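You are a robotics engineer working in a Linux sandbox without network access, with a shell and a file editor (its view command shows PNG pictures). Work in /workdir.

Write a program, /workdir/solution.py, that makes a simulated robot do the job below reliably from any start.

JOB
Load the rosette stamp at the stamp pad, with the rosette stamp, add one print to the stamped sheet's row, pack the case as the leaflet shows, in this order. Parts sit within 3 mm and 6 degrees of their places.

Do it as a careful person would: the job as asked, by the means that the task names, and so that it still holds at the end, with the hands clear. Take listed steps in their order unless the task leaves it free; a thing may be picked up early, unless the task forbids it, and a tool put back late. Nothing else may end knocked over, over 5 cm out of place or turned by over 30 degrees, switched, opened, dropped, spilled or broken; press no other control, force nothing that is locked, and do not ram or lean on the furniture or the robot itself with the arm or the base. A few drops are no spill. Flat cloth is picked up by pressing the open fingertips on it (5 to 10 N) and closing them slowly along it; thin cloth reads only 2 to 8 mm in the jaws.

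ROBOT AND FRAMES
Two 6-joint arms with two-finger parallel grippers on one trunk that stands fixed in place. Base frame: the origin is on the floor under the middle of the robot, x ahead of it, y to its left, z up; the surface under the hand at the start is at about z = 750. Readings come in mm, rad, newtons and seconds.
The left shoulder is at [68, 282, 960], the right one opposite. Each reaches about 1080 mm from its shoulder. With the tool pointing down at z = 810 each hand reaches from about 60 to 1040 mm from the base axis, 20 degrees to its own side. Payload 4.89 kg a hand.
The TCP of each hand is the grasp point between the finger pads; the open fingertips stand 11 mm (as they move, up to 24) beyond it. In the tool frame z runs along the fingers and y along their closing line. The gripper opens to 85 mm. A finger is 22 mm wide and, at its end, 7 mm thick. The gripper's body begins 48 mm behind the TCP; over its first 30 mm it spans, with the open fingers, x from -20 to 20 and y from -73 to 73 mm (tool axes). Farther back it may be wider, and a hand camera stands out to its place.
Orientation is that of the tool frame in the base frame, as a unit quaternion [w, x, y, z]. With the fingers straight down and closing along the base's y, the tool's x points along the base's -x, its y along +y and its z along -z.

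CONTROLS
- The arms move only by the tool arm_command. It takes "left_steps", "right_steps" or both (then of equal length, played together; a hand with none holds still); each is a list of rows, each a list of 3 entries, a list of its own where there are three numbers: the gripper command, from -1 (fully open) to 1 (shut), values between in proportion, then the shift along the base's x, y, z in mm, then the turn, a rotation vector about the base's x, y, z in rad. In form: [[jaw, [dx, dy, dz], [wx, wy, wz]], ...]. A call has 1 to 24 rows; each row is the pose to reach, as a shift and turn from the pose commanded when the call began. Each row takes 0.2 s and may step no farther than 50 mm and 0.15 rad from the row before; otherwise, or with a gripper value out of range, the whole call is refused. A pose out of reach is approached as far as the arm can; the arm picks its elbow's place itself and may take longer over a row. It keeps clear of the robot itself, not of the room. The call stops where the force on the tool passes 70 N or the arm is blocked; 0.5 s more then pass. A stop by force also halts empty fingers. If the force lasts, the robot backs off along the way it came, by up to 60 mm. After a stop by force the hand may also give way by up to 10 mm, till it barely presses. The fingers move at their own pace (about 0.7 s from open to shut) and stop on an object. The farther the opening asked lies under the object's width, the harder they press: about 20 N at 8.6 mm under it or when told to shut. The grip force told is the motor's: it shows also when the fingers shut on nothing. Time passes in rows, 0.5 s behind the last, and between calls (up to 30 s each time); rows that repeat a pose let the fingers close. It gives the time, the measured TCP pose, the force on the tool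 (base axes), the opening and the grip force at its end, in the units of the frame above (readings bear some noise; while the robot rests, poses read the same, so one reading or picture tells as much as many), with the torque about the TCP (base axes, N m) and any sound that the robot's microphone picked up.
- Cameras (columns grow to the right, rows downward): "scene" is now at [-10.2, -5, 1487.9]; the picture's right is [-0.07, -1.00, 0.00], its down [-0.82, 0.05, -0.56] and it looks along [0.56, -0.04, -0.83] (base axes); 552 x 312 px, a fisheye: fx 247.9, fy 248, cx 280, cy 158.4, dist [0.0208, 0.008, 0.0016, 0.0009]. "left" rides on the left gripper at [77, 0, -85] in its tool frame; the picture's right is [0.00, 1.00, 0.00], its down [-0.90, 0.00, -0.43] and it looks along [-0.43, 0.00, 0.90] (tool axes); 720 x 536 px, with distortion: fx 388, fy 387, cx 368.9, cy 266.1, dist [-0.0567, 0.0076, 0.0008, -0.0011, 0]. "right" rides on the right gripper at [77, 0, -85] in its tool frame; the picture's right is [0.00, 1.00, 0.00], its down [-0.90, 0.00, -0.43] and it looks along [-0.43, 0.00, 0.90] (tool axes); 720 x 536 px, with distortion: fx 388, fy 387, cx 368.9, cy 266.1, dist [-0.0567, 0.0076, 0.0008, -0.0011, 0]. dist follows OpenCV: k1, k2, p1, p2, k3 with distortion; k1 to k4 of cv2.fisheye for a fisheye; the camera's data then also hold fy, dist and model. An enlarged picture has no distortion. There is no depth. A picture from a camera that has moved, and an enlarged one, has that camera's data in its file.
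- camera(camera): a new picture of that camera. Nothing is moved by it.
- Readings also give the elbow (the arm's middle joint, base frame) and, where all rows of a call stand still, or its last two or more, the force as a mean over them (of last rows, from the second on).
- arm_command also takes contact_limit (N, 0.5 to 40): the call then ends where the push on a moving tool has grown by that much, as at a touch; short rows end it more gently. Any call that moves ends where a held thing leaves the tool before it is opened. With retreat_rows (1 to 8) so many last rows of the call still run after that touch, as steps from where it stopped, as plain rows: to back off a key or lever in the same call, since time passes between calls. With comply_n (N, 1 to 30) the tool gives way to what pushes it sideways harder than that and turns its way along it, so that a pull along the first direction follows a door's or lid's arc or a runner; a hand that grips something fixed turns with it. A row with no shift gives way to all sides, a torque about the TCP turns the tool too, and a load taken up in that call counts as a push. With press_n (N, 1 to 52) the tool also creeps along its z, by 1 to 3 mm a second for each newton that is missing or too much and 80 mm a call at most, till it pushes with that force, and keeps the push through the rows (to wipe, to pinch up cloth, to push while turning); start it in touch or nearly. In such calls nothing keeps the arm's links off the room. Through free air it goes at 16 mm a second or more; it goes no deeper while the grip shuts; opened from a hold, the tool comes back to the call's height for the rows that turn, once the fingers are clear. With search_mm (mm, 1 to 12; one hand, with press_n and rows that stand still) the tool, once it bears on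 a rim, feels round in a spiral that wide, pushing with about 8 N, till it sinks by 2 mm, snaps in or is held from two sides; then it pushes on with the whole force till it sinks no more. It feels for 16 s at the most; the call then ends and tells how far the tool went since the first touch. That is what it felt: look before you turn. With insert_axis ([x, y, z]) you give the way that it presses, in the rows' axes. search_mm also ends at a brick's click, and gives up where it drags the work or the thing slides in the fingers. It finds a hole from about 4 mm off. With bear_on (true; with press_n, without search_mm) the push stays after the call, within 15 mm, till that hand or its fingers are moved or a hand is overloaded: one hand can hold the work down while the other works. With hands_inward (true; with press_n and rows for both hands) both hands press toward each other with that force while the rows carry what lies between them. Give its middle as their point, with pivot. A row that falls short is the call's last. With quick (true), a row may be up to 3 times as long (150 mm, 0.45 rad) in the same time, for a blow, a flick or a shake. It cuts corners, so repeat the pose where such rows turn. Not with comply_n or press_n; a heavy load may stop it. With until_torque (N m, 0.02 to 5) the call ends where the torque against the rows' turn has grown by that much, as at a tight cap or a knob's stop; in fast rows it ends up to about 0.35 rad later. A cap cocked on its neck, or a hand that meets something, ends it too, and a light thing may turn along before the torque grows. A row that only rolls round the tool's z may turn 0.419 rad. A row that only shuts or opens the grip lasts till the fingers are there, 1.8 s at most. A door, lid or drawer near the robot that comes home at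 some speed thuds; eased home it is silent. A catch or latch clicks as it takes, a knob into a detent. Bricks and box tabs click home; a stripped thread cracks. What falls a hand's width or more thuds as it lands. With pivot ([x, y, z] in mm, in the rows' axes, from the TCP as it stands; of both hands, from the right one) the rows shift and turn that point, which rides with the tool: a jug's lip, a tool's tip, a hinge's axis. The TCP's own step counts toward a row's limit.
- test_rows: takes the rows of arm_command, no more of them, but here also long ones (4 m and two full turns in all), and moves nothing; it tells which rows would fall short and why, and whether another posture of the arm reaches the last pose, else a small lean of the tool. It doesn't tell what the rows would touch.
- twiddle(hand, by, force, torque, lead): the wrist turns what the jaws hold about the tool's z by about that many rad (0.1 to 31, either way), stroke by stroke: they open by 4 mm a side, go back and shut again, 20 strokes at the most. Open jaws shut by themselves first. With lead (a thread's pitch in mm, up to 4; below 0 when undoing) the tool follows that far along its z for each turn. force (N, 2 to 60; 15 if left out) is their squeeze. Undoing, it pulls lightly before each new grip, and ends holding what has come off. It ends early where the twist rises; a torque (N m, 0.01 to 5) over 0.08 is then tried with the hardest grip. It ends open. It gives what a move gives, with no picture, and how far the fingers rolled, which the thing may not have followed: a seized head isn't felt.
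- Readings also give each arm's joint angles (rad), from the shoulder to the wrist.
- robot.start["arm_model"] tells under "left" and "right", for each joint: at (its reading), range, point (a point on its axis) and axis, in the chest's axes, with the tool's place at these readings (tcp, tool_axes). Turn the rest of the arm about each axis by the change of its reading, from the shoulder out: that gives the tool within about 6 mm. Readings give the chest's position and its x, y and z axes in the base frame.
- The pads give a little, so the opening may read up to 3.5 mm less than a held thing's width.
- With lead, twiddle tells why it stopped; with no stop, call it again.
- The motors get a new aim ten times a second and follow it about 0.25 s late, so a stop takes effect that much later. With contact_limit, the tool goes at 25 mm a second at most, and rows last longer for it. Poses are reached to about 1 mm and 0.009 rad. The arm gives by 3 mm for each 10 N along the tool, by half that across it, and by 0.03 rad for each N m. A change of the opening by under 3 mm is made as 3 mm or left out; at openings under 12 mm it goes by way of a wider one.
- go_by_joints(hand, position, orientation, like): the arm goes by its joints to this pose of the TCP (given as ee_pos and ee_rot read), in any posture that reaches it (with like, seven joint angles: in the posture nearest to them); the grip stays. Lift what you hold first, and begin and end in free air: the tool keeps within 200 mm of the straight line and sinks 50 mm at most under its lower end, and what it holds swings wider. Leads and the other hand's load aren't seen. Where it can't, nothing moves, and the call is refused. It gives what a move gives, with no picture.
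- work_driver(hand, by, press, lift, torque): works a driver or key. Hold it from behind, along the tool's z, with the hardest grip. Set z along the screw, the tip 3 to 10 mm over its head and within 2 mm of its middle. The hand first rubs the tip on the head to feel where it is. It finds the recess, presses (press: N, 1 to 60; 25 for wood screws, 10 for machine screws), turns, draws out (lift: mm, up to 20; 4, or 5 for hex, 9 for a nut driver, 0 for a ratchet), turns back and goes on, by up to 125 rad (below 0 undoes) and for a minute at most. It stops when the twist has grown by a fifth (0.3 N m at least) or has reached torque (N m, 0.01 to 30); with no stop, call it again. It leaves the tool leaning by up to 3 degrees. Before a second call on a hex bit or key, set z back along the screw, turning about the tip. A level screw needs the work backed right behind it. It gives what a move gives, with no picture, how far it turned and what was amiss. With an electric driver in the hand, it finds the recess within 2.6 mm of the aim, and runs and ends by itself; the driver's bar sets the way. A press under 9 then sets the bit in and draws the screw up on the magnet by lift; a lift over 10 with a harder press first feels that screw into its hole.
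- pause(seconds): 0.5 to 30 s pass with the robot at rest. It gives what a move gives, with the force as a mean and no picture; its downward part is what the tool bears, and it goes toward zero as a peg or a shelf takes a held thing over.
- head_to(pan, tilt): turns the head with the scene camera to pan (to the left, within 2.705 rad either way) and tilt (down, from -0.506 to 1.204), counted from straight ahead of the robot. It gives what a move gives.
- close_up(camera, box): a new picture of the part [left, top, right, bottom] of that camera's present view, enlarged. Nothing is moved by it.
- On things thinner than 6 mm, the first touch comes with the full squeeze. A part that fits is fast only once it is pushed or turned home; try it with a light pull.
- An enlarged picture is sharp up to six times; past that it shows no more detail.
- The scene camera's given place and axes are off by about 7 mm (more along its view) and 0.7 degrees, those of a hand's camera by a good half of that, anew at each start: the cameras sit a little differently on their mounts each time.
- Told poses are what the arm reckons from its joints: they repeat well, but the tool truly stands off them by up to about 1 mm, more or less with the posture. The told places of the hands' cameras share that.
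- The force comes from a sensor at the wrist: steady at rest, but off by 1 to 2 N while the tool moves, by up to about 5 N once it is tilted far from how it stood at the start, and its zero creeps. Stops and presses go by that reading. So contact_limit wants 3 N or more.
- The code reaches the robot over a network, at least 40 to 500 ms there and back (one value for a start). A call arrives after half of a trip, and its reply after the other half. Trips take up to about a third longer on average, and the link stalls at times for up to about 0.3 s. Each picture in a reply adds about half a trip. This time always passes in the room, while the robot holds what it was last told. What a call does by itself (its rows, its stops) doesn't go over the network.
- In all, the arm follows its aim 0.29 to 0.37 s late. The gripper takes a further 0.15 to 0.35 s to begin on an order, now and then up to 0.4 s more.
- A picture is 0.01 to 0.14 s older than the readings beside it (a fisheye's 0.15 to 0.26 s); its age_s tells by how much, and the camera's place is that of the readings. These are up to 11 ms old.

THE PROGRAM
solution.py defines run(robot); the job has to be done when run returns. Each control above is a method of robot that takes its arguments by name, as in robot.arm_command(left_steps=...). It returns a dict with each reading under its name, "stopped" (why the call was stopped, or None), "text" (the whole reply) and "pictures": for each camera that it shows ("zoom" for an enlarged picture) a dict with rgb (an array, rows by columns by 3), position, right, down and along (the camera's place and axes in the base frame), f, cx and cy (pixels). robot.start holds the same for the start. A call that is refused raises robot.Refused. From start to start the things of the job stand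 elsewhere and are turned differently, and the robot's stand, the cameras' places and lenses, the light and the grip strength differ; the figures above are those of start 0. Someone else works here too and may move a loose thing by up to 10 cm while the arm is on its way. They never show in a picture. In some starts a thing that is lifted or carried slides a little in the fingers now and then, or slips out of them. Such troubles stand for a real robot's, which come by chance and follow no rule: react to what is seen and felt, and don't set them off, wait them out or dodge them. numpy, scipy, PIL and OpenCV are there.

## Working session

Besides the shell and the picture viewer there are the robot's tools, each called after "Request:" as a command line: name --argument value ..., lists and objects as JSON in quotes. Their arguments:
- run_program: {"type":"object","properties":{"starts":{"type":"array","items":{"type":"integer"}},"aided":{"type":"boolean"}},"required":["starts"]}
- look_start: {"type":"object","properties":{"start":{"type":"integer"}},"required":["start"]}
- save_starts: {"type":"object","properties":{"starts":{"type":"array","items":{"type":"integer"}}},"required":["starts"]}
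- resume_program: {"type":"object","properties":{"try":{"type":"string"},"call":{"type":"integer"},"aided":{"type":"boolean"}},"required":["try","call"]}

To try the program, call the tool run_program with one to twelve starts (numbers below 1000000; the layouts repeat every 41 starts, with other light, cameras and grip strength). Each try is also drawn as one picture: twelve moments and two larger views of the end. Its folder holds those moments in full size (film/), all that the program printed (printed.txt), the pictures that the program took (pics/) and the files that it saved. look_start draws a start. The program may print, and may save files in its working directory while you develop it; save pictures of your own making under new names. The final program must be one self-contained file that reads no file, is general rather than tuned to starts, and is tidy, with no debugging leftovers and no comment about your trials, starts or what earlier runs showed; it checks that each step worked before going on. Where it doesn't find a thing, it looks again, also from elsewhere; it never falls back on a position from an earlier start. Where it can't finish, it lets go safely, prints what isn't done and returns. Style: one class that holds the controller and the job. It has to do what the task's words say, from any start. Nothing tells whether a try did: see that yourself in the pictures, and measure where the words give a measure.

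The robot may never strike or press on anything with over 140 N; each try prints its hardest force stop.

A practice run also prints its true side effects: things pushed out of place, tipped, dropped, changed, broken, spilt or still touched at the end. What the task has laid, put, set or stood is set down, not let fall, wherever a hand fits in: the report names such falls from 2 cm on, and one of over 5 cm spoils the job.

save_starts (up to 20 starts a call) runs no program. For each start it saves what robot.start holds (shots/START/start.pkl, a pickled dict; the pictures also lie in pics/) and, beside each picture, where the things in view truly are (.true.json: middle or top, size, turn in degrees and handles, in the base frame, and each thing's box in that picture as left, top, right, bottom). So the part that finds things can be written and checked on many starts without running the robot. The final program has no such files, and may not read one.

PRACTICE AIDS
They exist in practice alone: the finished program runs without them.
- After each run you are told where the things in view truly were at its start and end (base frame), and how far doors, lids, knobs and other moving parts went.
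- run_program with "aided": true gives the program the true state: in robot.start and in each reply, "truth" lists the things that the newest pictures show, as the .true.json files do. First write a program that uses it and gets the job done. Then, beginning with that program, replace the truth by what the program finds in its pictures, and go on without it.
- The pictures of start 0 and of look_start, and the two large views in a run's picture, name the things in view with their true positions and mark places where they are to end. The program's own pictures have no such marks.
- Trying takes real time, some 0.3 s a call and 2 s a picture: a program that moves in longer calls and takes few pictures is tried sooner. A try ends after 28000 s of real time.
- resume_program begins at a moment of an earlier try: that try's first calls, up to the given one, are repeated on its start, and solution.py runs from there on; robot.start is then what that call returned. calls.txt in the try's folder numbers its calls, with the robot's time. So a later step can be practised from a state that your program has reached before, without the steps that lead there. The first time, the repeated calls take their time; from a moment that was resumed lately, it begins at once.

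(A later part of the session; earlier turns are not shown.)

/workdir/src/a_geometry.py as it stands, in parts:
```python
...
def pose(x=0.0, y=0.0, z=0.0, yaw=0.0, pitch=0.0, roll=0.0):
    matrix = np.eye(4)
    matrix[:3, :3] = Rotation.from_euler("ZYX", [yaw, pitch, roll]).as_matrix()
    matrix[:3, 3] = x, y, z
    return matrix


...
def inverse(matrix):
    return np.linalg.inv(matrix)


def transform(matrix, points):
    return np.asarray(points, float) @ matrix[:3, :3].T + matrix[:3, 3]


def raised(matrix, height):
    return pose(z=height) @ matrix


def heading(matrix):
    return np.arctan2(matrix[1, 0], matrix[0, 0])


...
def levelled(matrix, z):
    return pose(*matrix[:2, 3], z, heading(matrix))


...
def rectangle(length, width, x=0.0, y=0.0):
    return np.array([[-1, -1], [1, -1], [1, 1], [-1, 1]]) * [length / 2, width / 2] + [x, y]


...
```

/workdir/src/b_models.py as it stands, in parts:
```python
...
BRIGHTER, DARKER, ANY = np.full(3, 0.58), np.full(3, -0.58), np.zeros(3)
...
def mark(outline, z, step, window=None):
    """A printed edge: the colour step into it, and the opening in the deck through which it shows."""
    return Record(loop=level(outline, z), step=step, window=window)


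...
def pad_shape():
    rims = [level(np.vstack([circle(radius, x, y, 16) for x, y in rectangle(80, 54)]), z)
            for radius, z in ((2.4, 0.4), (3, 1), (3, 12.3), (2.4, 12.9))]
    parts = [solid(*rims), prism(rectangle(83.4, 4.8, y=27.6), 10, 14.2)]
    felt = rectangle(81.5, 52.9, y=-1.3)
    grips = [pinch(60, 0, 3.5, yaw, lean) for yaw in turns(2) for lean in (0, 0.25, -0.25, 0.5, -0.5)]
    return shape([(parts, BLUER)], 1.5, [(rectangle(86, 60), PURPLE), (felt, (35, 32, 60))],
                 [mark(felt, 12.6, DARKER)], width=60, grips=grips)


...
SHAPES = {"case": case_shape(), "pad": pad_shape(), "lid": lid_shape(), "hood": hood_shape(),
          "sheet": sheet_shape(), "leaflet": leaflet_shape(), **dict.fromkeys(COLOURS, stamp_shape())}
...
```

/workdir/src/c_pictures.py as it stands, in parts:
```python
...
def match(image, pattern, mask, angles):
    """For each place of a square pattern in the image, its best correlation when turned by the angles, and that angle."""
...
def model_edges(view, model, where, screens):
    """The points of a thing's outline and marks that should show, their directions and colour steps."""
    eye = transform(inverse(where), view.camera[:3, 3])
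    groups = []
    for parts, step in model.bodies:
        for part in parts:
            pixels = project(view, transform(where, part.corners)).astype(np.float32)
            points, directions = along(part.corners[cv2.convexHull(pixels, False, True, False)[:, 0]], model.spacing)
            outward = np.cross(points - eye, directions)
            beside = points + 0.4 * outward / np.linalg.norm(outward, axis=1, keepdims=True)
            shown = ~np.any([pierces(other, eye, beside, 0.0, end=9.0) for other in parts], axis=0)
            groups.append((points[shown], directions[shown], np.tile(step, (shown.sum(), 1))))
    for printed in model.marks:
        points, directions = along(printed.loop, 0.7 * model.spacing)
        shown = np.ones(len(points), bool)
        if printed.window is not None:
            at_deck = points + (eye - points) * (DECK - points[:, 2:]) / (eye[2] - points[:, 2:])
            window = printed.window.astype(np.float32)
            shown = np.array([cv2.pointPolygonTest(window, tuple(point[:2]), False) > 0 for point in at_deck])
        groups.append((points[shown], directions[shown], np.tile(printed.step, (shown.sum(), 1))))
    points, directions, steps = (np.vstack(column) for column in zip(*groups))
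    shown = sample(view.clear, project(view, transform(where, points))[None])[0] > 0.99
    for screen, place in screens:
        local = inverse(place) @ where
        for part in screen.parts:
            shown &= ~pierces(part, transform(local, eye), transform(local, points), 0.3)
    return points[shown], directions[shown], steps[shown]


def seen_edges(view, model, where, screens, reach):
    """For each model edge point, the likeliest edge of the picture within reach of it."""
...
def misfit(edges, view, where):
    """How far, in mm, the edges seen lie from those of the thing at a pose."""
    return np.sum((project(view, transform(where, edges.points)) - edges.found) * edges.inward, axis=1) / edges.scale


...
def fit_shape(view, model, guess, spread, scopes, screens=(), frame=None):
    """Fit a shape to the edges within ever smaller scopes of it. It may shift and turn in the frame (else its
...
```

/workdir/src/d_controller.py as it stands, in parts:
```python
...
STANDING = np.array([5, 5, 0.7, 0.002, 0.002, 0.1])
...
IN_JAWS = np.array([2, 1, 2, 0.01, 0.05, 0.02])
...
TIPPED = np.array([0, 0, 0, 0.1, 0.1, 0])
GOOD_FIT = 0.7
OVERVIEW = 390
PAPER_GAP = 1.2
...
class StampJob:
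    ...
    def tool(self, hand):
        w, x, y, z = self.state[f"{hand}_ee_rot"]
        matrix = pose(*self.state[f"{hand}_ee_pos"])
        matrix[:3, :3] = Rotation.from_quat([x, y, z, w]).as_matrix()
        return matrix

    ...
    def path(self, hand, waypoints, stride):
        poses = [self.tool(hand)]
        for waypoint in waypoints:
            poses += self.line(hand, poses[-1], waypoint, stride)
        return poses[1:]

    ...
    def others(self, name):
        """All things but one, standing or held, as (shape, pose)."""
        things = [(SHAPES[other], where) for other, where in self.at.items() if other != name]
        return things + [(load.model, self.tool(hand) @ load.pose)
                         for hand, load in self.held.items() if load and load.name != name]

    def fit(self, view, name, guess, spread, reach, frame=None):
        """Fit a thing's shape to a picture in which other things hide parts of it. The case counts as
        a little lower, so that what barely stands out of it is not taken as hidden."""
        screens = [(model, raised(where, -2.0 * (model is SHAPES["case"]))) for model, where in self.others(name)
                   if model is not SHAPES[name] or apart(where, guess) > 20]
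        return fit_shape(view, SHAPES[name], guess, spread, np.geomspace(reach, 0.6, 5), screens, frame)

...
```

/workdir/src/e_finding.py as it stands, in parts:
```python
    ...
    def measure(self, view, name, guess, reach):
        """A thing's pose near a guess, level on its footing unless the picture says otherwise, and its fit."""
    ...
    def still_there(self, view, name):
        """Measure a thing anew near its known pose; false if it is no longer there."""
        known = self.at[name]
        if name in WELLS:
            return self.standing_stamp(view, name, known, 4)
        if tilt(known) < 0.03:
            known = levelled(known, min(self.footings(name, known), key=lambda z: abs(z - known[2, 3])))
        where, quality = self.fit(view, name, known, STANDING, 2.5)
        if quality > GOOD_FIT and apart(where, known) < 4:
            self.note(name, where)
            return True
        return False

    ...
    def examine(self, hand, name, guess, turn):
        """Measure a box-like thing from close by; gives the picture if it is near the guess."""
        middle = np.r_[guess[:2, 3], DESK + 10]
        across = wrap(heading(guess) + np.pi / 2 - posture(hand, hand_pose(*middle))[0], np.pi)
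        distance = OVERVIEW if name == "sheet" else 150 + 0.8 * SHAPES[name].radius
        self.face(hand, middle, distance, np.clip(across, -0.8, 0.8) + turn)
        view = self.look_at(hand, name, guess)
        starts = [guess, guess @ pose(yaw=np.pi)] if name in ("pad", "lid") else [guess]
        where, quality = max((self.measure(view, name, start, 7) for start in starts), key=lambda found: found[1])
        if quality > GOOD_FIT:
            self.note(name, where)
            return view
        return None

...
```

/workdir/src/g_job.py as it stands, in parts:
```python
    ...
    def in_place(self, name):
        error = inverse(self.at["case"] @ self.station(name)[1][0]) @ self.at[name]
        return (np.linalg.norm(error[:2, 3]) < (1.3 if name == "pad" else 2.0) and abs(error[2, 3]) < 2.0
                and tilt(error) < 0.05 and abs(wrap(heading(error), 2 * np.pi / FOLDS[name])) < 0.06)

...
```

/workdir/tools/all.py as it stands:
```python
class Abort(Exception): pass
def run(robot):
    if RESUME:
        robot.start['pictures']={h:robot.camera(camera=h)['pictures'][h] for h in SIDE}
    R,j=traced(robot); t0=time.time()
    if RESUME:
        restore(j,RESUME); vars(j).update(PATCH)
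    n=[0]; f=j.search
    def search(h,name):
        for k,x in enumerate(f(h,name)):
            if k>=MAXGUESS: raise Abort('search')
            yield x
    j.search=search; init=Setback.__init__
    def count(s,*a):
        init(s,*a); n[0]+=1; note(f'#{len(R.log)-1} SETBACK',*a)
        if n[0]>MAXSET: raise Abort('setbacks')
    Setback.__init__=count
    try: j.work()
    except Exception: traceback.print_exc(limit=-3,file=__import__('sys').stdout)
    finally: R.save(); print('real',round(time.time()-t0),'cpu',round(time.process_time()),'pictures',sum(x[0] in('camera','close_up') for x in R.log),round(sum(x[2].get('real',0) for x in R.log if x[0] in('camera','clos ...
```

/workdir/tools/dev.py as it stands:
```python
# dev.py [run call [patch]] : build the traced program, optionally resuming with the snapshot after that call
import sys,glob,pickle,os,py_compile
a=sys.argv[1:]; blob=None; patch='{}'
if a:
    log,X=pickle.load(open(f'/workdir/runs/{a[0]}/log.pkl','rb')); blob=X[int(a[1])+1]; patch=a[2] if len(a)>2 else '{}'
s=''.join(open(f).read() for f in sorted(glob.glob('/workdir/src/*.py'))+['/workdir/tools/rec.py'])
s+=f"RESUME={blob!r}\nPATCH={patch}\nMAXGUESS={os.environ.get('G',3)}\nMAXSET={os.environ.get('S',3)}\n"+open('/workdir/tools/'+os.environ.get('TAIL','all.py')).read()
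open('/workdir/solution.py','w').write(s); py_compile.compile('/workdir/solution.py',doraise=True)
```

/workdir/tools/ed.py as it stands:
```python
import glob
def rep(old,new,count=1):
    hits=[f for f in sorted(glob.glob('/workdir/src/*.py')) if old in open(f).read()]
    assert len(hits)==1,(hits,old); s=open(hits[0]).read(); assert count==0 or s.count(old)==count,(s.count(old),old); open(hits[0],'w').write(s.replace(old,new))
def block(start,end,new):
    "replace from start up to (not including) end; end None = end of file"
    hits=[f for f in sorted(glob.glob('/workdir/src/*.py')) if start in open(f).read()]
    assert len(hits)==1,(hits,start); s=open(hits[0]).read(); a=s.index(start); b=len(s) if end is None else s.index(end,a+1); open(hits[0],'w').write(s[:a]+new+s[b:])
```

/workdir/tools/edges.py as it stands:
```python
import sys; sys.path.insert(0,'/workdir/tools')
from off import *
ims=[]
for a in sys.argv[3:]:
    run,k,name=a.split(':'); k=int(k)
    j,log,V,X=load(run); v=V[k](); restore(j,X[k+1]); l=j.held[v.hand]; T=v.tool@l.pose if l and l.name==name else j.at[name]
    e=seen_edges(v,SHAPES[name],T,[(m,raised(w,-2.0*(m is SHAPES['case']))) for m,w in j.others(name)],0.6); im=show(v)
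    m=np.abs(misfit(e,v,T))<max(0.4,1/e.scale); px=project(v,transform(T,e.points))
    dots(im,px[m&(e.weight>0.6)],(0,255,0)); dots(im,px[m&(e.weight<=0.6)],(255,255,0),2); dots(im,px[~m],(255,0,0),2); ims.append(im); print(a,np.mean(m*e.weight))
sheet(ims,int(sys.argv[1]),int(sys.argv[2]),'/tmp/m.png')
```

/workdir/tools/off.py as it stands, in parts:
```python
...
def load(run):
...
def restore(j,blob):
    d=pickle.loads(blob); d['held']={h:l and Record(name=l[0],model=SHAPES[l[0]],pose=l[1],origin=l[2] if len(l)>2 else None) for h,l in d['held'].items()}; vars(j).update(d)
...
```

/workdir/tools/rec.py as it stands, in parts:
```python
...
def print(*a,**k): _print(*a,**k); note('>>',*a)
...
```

View /tmp/m.png

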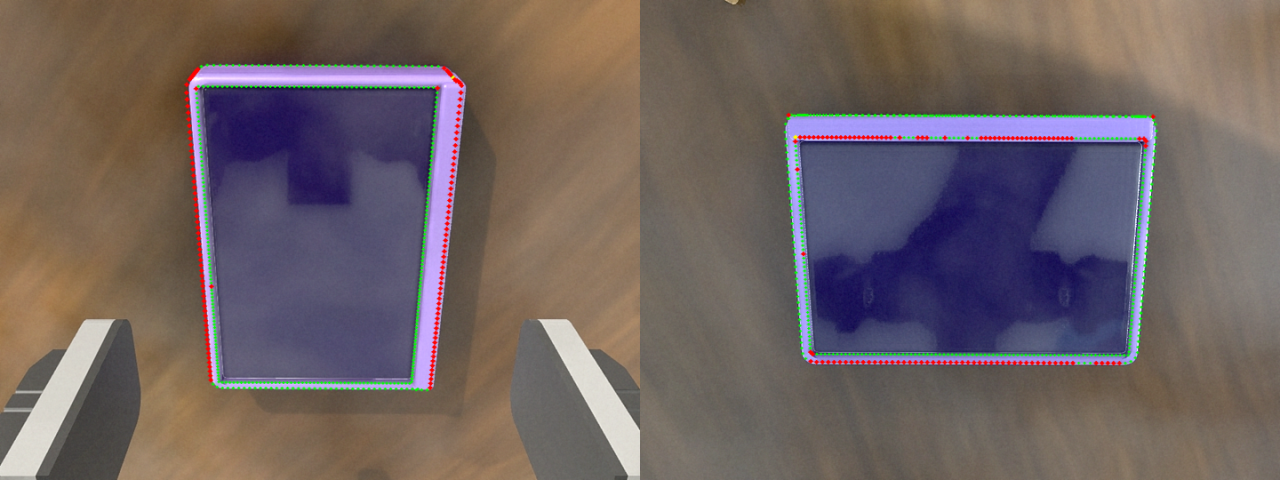

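```bash
cd /workdir; cat > /tmp/f.py <<'E'
import sys,re; sys.path.insert(0,'/workdir/tools')
from off import *
import copy
M=SHAPES['pad']; O=copy.copy(M); O.marks=()
for run in ['019_start%d'%s for s in (1,3,8,23,29,37)]:
    j,log,V,X=load(run); n=0
    for line in open(f'/workdir/runs/{run}/trace.txt'):
        m=re.match(r'#(\d+) t\d+ +(exam pad True|still pad True|hold pad)',line)
        if not m: continue
        n+=1
        if n>7: break
        k=int(m[1]); v=V[k](); restore(j,X[k+1]); l=j.held[v.hand]; T=v.tool@l.pose if l and l.name=='pad' else j.at['pad']
        scr=[(m_,raised(w,-2.0*(m_ is SHAPES['case']))) for m_,w in j.others('pad')]
        T2,q=fit_shape(v,O,T,STANDING,(1.2,0.8,0.6),scr)
        e=seen_edges(v,M,T2,scr,0.9); r=misfit(e,v,T2); P=e.points; D=np.abs(e.directions)
        felt=(np.abs(P[:,2]-12.6)<0.01)&(np.abs(P[:,0])<41)&(P[:,1]<25.3)&(P[:,1]>-28)
        out=[]
        for f in(~felt,felt):
            for s in((D[:,0]>.99)&(P[:,1]<0),(D[:,0]>.99)&(P[:,1]>0),(D[:,1]>.99)&(P[:,0]<0),(D[:,1]>.99)&(P[:,0]>0)):
                s=s&f; out.append(f'{np.median(r[s]):5.2f}' if s.sum()>4 else '   - ')
        eye=transform(inverse(T2),v.camera[:3,3])
        print(run[9:],k,m[2][:4],' '.join(out[:4]),'|',' '.join(out[4:]),'q%.2f'%q,'eye',np.round(eye[:2]/eye[2],1),'d',(inverse(T)@T2)[:3,3].round(1))
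E
python3 /tmp/f.py
```

```text
1 52 exam -0.01  0.00 -0.00 -0.00 |  0.08  0.51 -0.14 -0.10 q1.00 eye [-0.  -0.3] d [-0.  -0.   0.2]
1 54 stil  0.08  0.07 -0.08 -0.12 |  0.05 -0.03  0.09 -0.13 q0.80 eye [-0.5 -0. ] d [0.  0.  0.1]
1 59 hold  0.04  0.05 -0.02 -0.30 |  0.13  0.14  0.27 -0.14 q0.91 eye [-0.7 -0. ] d [ 0.2 -0.  -0. ]
1 72 stil -0.01  0.00 -0.00    -  |  0.13  0.02  0.33    -  q0.96 eye [-0.7 -0. ] d [0. 0. 0.]
1 100 stil -0.01  0.00 -0.01    -  |  0.12  0.03  0.25    -  q0.97 eye [-0.7 -0. ] d [0. 0. 0.]
1 128 stil  0.00  0.00 -0.01    -  |  0.12  0.02  0.34    -  q0.97 eye [-0.7 -0. ] d [0.1 0.  0. ]
1 156 stil -0.01  0.00  0.00    -  |  0.12  0.04  0.32    -  q0.97 eye [-0.7 -0. ] d [0.1 0.  0.1]
3 52 exam  0.03  0.05 -0.02 -0.01 | -0.30  0.16 -0.31 -0.38 q1.00 eye [-0.1 -0.2] d [-0.  -0.2  0.3]
3 54 stil  0.11  0.08 -0.08 -0.12 |  0.07 -0.07 -0.08 -0.25 q0.82 eye [-0.5  0. ] d [-0.1  0.   0.3]
3 59 hold -0.08 -0.01 -0.00  0.02 |  0.12  0.16  0.18 -0.22 q0.86 eye [-0.7  0. ] d [ 0.1 -0.1  0. ]
3 72 stil  0.03  0.03 -0.01 -0.17 |  0.18  0.29  0.15 -0.43 q0.97 eye [-1.  0.] d [ 0.  -0.1  0.1]
3 86 stil  0.13  0.02 -0.03 -0.30 |  0.16 -0.85  0.23 -0.51 q0.95 eye [-1.   0.3] d [-0.7  0.9  1.2]
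3 100 stil  0.13  0.03 -0.03 -0.29 |  0.11 -0.87  0.21 -0.51 q0.98 eye [-1.   0.3] d [-0.7  0.9  1.2]
3 122 stil  0.11  0.03 -0.03 -0.30 |  0.16 -0.87  0.23 -0.51 q0.98 eye [-1.   0.3] d [-0.7  0.9  1.2]
8 52 exam  0.06  0.07 -0.04 -0.04 | -0.15  0.15 -0.42 -0.36 q1.00 eye [ 0.  -0.1] d [ 0.  -0.1  0.2]
8 54 stil  0.09  0.10 -0.06 -0.07 |  0.39  0.09  0.03 -0.13 q1.00 eye [-0.5 -0. ] d [-0.2  0.7  0.5]
8 59 hold  0.04  0.00 -0.01 -0.37 |  0.22  0.13  0.30 -0.18 q0.88 eye [-0.7 -0. ] d [ 0.2 -0.  -0.1]
8 72 stil  0.01  0.00 -0.00  0.00 | -0.41  0.37  0.27 -0.23 q0.97 eye [-1.  -0.3] d [ 0.1 -0.2  0. ]
8 86 stil  0.01  0.00 -0.00 -0.00 |  0.03  0.34  0.29 -0.24 q0.96 eye [-1.  -0.3] d [ 0.1 -0.2  0.1]
8 100 stil  0.01  0.00  0.00  0.00 | -0.51  0.35  0.28 -0.25 q0.97 eye [-1.  -0.3] d [ 0.1 -0.2  0.1]
8 114 stil  0.01  0.00 -0.01  0.01 |  0.04  0.36  0.28 -0.23 q0.96 eye [-1.  -0.3] d [ 0.1 -0.2  0.1]
23 52 exam  0.06  0.09 -0.05 -0.06 | -0.05  0.20 -0.35 -0.40 q1.00 eye [ 0.  -0.1] d [ 0.  -0.1  0.2]
23 54 stil  0.08  0.08 -0.06 -0.15 |  0.05 -0.04  0.08 -0.25 q0.79 eye [-0.5 -0. ] d [-0.  -0.   0.3]
23 59 hold  0.06  0.03 -0.02 -0.04 | -0.24  0.23  0.17 -0.18 q0.96 eye [-0.7 -0. ] d [ 0.1 -0.1  0.1]
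23 72 stil  0.11  0.06 -0.03 -0.11 | -0.28 -0.54  0.14 -0.14 q0.98 eye [-0.6  0.3] d [-0.2  0.5  0.6]
23 108 exam  0.05  0.05 -0.03 -0.03 | -0.01  0.19 -0.26 -0.38 q1.00 eye [-0.1 -0.1] d [-0.  -0.   0.1]
23 110 stil  0.08  0.06 -0.07 -0.11 |  0.08  0.24  0.12 -0.11 q0.80 eye [-0.5 -0. ] d [0.1 0.  0. ]
23 116 hold  0.05  0.05 -1.01 -0.05 |  0.22  0.19  0.12  0.65 q0.82 eye [-0.7 -0. ] d [ 0.2 -0.  -0.3]
29 52 exam  0.05  0.07 -0.01 -0.02 | -0.44  0.17 -0.31 -0.34 q1.00 eye [-0.  -0.2] d [ 0.  -0.3  0.5]
29 62 exam  0.00  0.03 -0.02 -0.01 | -0.13  0.20 -0.23 -0.38 q1.00 eye [-0.  -0.2] d [-0.  -0.1  0.1]
29 64 stil  0.09  0.06 -0.08 -0.10 |  0.10 -0.11  0.06 -0.12 q0.90 eye [-0.5  0. ] d [-0.   0.1  0.1]
29 69 hold  0.05  0.03 -0.04 -0.08 |  0.18  0.12  0.28 -0.18 q0.84 eye [-0.7  0. ] d [ 0.2 -0.1 -0. ]
29 84 stil -0.05 -0.08  0.01  0.06 |  0.15  0.50  0.14 -0.09 q0.99 eye [-0.5 -0.6] d [0.1 0.1 0. ]
29 127 exam  0.03  0.06 -0.00 -0.01 | -0.41  0.21 -0.24 -0.09 q1.00 eye [-0.  -0.2] d [ 0.  -0.3  0.6]
29 129 stil  0.07  0.08 -0.07 -0.11 |  0.07  0.02  0.13 -0.20 q0.78 eye [-0.5  0. ] d [ 0.  -0.   0.1]
37 52 exam  0.03  0.08 -0.01 -0.02 | -0.43  0.22  0.50 -0.32 q1.00 eye [ 0.  -0.2] d [ 0.1 -0.3  0.6]
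37 54 stil  0.07  0.08 -0.14 -0.09 |  0.06  0.21  0.07  0.15 q0.83 eye [0.5 0. ] d [-0.1 -0.1  0. ]
37 66 exam  0.29  0.04 -0.10 -0.07 | -0.09 -0.88  0.17 -0.30 q1.00 eye [0.1 0.1] d [ 0.1 -0.   0.1]
37 68 stil  0.06  0.05 -0.09 -0.06 |  0.12 -0.08 -0.09  0.11 q0.87 eye [0.5 0. ] d [-0.  0.  0.]
37 73 hold  0.03  0.04 -0.02 -0.02 |  0.15 -0.50 -0.27  0.28 q0.97 eye [0.7 0. ] d [-0.2 -0.  -0. ]
37 86 stil  0.06  0.15    -  -0.02 | -0.05  0.34    -   0.14 q1.00 eye [ 0.5 -0.1] d [ 0.2 -0.6  1. ]
37 122 exam  0.47  0.02 -0.03 -0.03 |  0.08 -0.96 -0.37 -0.36 q0.81 eye [-0.   0.2] d [0.  0.  0.1]
```

```bash
cd /workdir; grep -h -E "(exam|still) hood" runs/019_start{3,23,29}/trace.txt | cut -c1-100; python3 tools/edges.py 2 640 019_start1:54:pad 019_start29:129:pad 019_start23:$(grep -E "still hood" runs/019_start23/trace.txt | head -1 | sed 's/#\([0-9]*\).*/\1/'):hood 019_start3:$(grep -E "exam hood" runs/019_start3/trace.txt | tail -1 | sed 's/#\([0-9]*\).*/\1/'):hood
```

```text
#13 t27 exam hood True [773.3 -290.4 750.6 | 90.4 t0.0] 0.83 true [774.0, -290.0] 750.0 -90.0 t0
#372 t740 exam hood True [773.6 -289.7 750.3 | 90.4 t0.0] 0.85 true [774.0, -290.0] 750.0 -90.0 t0
#374 t743  still hood True [773.2 -290.1 750.3 | 90.4 t0.0] 0.88 true [774.0, -290.0] 750.0 -90.0 t0
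#386 t765 exam hood False guess [614.7 -314.0 756.6 | 107.5 t0.3] 0.79 true [615.0, -315.0] 756.0 -7
#390 t772 exam hood True [614.9 -314.8 757.4 | 107.3 t1.8] 0.78 true [615.0, -315.0] 756.0 -72.0 t0
#13 t29 exam hood True [726.1 -294.8 750.5 | 94.0 t0.0] 0.97 true [726.0, -295.0] 750.0 -86.0 t0
#280 t600 exam hood True [725.9 -294.9 750.8 | 94.0 t0.0] 0.97 true [726.0, -295.0] 750.0 -86.0 t0
#282 t603  still hood True [726.3 -294.9 750.3 | 94.0 t0.1] 0.87 true [726.0, -295.0] 750.0 -86.0 t0
#294 t626 exam hood True [599.7 -309.9 755.9 | 91.7 t0.0] 0.81 true [600.0, -310.0] 756.0 -88.0 t0
#13 t30 exam hood True [791.4 -344.1 750.7 | 89.9 t0.0] 0.94 true [792.0, -344.0] 750.0 -90.0 t0
#295 t610 exam hood True [791.3 -344.2 750.7 | 89.8 t0.0] 0.95 true [792.0, -344.0] 750.0 -90.0 t0
#297 t613  still hood True [791.4 -344.3 750.0 | 89.9 t0.0] 0.71 true [792.0, -344.0] 750.0 -90.0 t0
#309 t636 exam hood True [648.3 -345.6 756.3 | 89.3 t0.0] 0.73 true [648.0, -345.0] 756.0 -91.0 t0
019_start1:54:pad 0.8923076923076924
019_start29:129:pad 0.8886756238003839
019_start23:282:hood 0.8736117789265011
019_start3:390:hood 0.7824317861251017
```

View /tmp/m.png

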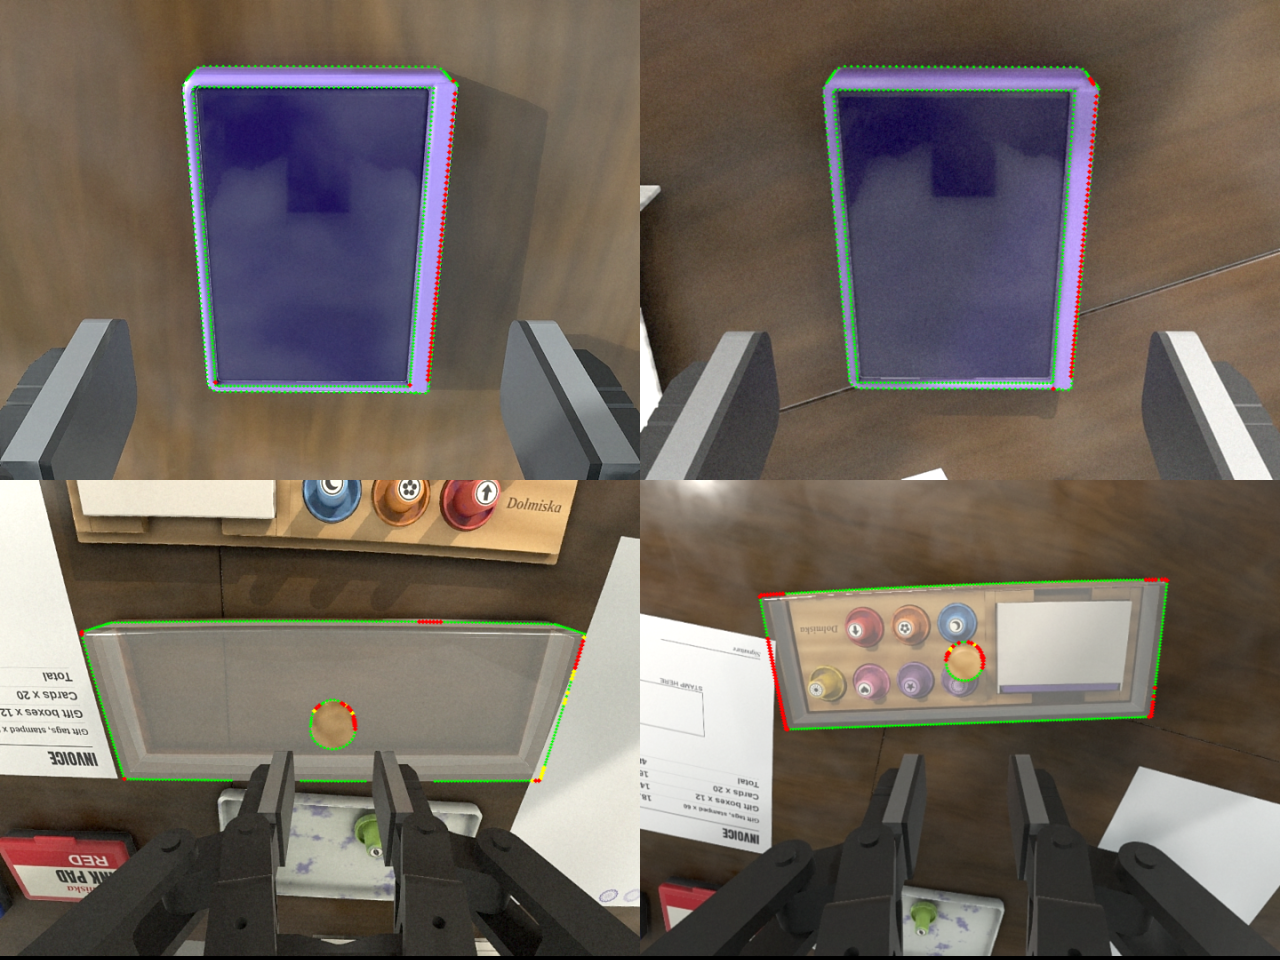

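```bash
cd /workdir/tools; cat > /tmp/e.py <<'E'
from ed import *
rep("beside = points + 0.4 * outward","beside = points + 0.15 * outward")
rep("felt = rectangle(81.5, 52.9, y=-1.3)","felt = rectangle(81.25, 52.9, y=-1.3)")
rep("[mark(felt, 12.6, DARKER)]","[mark(felt, 12.6, DARKER, rectangle(90, 60, y=-7))]")
rep("and the opening in the deck through which it shows.","and the window, at the deck's height, in which it shows.")
rep("GOOD_FIT = 0.7\n",'GOOD_FIT = {**dict.fromkeys(SHAPES, 0.65), "hood": 0.5}\n')
rep("if quality > GOOD_FIT and apart","if quality > GOOD_FIT[name] and apart")
rep("if quality > GOOD_FIT:","if quality > GOOD_FIT[name]:")
rep("abs(error[2, 3]) < 2.0","abs(error[2, 3]) < 3.0")
E
PYTHONPATH=. python3 /tmp/e.py; cat > /tmp/f.py <<'E'
import sys,re; sys.path.insert(0,'/workdir/tools')
from off import *
for run in ['019_start%d'%s for s in (3,8,23,29,37)]:
    j,log,V,X=load(run); n=0
    for line in open(f'/workdir/runs/{run}/trace.txt'):
        m=re.match(r'#(\d+) t\d+ +(exam pad True|still pad True|hold pad)',line)
        if not m: continue
        n+=1
        if n>8: break
        k=int(m[1]); v=V[k](); restore(j,X[k+1]); l=j.held[v.hand]
        if m[2][0]=='h':
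            T=v.tool@l.pose; restore(j,X[k]); g=v.tool@j.held[v.hand].pose
            print(run[9:],k,'hold',*[f"{(inverse(T)@o)[:3,3].round(1)} {q:.2f}" for o,q in(j.fit(v,'pad',g,S,r,v.tool@pose(z=15)) for S,r in ((IN_JAWS,1.5),(2*IN_JAWS,4),(2*IN_JAWS,8)))]); continue
        T=j.at['pad']; a,q=j.measure(v,'pad',T,7); b,q2=j.measure(v,'pad',T@pose(yaw=np.pi),7); c,q3=j.fit(v,'pad',levelled(T,750 if T[2,3]<753 else 755.6),STANDING,2.5)
        print(run[9:],k,m[2][:4],(inverse(T)@a)[:3,3].round(1),f'z{a[2,3]:.1f} {q:.2f} flip {q2:.2f} still {q3:.2f}',(inverse(T)@c)[:3,3].round(1))
E
python3 /tmp/f.py
```

```text
3 52 exam [-0. -0. -0.] z750.2 1.00 flip 0.63 still 1.00 [-0. -0. -0.]
3 54 stil [-0.  -0.1  0. ] z750.8 0.96 flip 0.77 still 0.96 [-0.1 -0.1  0. ]
3 59 hold [ 0.  -0.1 -0.1] 0.93 [ 0.  -0.1 -0.1] 0.93 [ 0.  -0.1 -0.1] 0.93
3 72 stil [-0.  -0.1 -0.1] z750.5 0.98 flip 0.71 still 0.98 [-0.  -0.1 -0.1]
3 86 stil [-0.8  0.7  1. ] z750.9 0.92 flip 0.69 still 0.92 [-0.9  0.7  1. ]
3 100 stil [-1.   0.8  1.1] z751.0 0.94 flip 0.72 still 0.94 [-1.   0.8  1.1]
3 122 stil [-0.9  0.7  1. ] z751.0 0.97 flip 0.71 still 0.95 [-1.1  0.8  1.2]
3 157 exam [-0.1 -0.1 -0. ] z750.2 1.00 flip 0.62 still 1.00 [-0.1 -0.1 -0.1]
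8 52 exam [ 0.  -0.  -0.2] z750.3 0.99 flip 0.67 still 0.99 [ 0.  -0.  -0.2]
8 54 stil [-0.3  0.7  0.6] z750.9 0.91 flip 0.78 still 0.91 [-0.3  0.7  0.6]
8 59 hold [ 0.  -0.1 -0.1] 0.92 [ 0.  -0.1 -0.1] 0.92 [ 0.  -0.1 -0.1] 0.92
8 72 stil [ 0.1 -0.1 -0.2] z749.9 0.98 flip 0.76 still 0.98 [ 0.1 -0.1 -0.2]
8 86 stil [-0.1 -0.2  0. ] z750.3 0.88 flip 0.79 still 0.90 [-0.1 -0.2  0. ]
8 100 stil [-0.  -0.2 -0. ] z750.2 0.93 flip 0.78 still 0.88 [-0.1 -0.2  0. ]
8 114 stil [ 0.  -0.1 -0.1] z750.3 0.93 flip 0.79 still 0.87 [-0.1 -0.2  0. ]
8 128 stil [-0.  -0.2 -0. ] z750.1 0.87 flip 0.79 still 0.88 [-0.1 -0.2  0. ]
23 52 exam [-0.  -0.  -0.3] z750.5 0.99 flip 0.68 still 0.99 [-0.  -0.  -0.3]
23 54 stil [-0.1 -0.   0.1] z751.1 0.93 flip 0.79 still 0.93 [-0.1 -0.   0.1]
23 59 hold [ 0.1 -0.1 -0.1] 0.98 [ 0.1 -0.1 -0.1] 0.99 [ 0.1 -0.1 -0.1] 0.99
23 72 stil [-0.3  0.6  0.6] z750.5 0.94 flip 0.62 still 0.95 [-0.3  0.6  0.6]
23 108 exam [-0.  -0.  -0.2] z750.2 1.00 flip 0.67 still 1.00 [-0.  -0.  -0.2]
23 110 stil [-0. -0. -0.] z750.8 0.99 flip 0.77 still 0.99 [-0. -0. -0.]
23 116 hold [-0.1 -0.1 -0.2] 0.86 [0.2 0.  0.2] 0.78 [0.2 0.  0.1] 0.73
23 122 exam [-0. -0. -0.] z756.1 0.87 flip 0.79 still 0.87 [-0. -0. -0.]
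29 52 exam [-0.  -0.1  0.1] z749.8 1.00 flip 0.67 still 1.00 [-0.  -0.1  0.1]
29 62 exam [-0.  -0.  -0.1] z750.0 1.00 flip 0.63 still 1.00 [-0.  -0.  -0.1]
29 64 stil [-0.1 -0.   0.1] z750.7 0.98 flip 0.78 still 0.99 [-0.1 -0.   0.1]
29 69 hold [ 0.9  0.4 -1.4] 0.72 [-0.  -0.1 -0.1] 0.93 [-0.  -0.1 -0.1] 0.92
29 84 stil [-0. -0.  0.] z750.6 1.00 flip 0.76 still 1.00 [-0. -0.  0.]
29 127 exam [-0.  -0.1  0.1] z750.3 0.99 flip 0.64 still 0.99 [-0.  -0.1  0.1]
29 129 stil [-0.  -0.1  0. ] z751.1 0.98 flip 0.78 still 0.99 [-0.  -0.1  0. ]
29 135 hold [ 0.  -0.  -0.1] 0.82 [-0.  -0.  -0.1] 0.82 [-0. -0. -0.] 0.81
37 52 exam [ 0.1 -0.1  0.1] z750.5 0.97 flip 0.63 still 0.92 [ 0.1 -0.  -0. ]
37 54 stil [-0.1 -0.1 -0.2] z751.5 0.95 flip 0.72 still 0.95 [-0.1 -0.1 -0.2]
37 66 exam [ 0.1  0.  -0.1] z750.4 0.98 flip 0.76 still 0.99 [ 0.1  0.  -0.1]
37 68 stil [ 0. -0.  0.] z750.8 0.99 flip 0.77 still 1.00 [ 0. -0.  0.]
37 73 hold [ 0.  -0.  -0.1] 0.99 [ 0.  -0.1 -0.1] 0.99 [ 0.  -0.1 -0.1] 0.99
37 86 stil [ 0.1 -0.  -0.1] z749.6 0.77 flip 0.84 still 0.77 [ 0.1 -0.  -0.1]
37 122 exam [ 0.   0.  -0.1] z750.2 0.87 flip 0.78 still 0.87 [ 0.   0.  -0.1]
37 124 stil [ 0.1 -0.   0. ] z750.7 1.00 flip 0.77 still 1.00 [ 0.1 -0.   0. ]
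```

```bash
cd /workdir/tools; cat > /tmp/e.py <<'E'
from ed import *
rep('''        starts = [guess, guess @ pose(yaw=np.pi)] if name in ("pad", "lid") else [guess]
        where, quality = max((self.measure(view, name, start, 7) for start in starts), key=lambda found: found[1])
''','''        starts = [guess, guess @ pose(yaw=np.pi)] if name in ("pad", "lid") else [guess]
        known = heading(self.at.get(name, guess))
        where, quality = max((self.measure(view, name, start, 7) for start in starts),
                             key=lambda found: found[1] + 0.04 * np.cos(heading(found[0]) - known) * (name in self.at))
''')
E
PYTHONPATH=. python3 /tmp/e.py; cat > /tmp/f.py <<'E'
import sys,re; sys.path.insert(0,'/workdir/tools')
from off import *
for run in ['019_start%d'%s for s in (1,3,8,23,29,37)]+['014_start0']:
    j,log,V,X=load(run); print(run[9:],end=': ')
    for line in open(f'/workdir/runs/{run}/trace.txt'):
        m=re.match(r'#(\d+) t\d+ +(exam lid True)',line)
        if not m: continue
        k=int(m[1]); v=V[k](); restore(j,X[k+1])
        T=j.at['lid']; a,q=j.measure(v,'lid',T,7); b,q2=j.measure(v,'lid',T@pose(0,-6,0,yaw=np.pi),7)
        print(k,f'{q:.2f}/{q2:.2f}',end=' | ')
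    print()
E
python3 /tmp/f.py; cd /workdir; S=8 G=8 python3 tools/dev.py
```

```text
1: 37 0.98/0.91 | 
3: 37 0.97/0.93 | 173 1.00/0.90 | 185 1.00/0.90 | 199 0.99/0.94 | 
8: 37 0.98/0.90 | 
23: 37 0.97/0.91 | 124 1.00/0.94 | 150 1.00/0.96 | 
29: 37 0.98/0.91 | 143 1.00/0.92 | 169 0.99/0.94 | 
37: 37 0.97/0.93 | 138 1.00/0.92 | 150 1.00/0.92 | 164 1.00/0.92 | 
0: 37 0.98/0.90 | 111 1.00/0.93 | 125 0.99/0.93 | 
```

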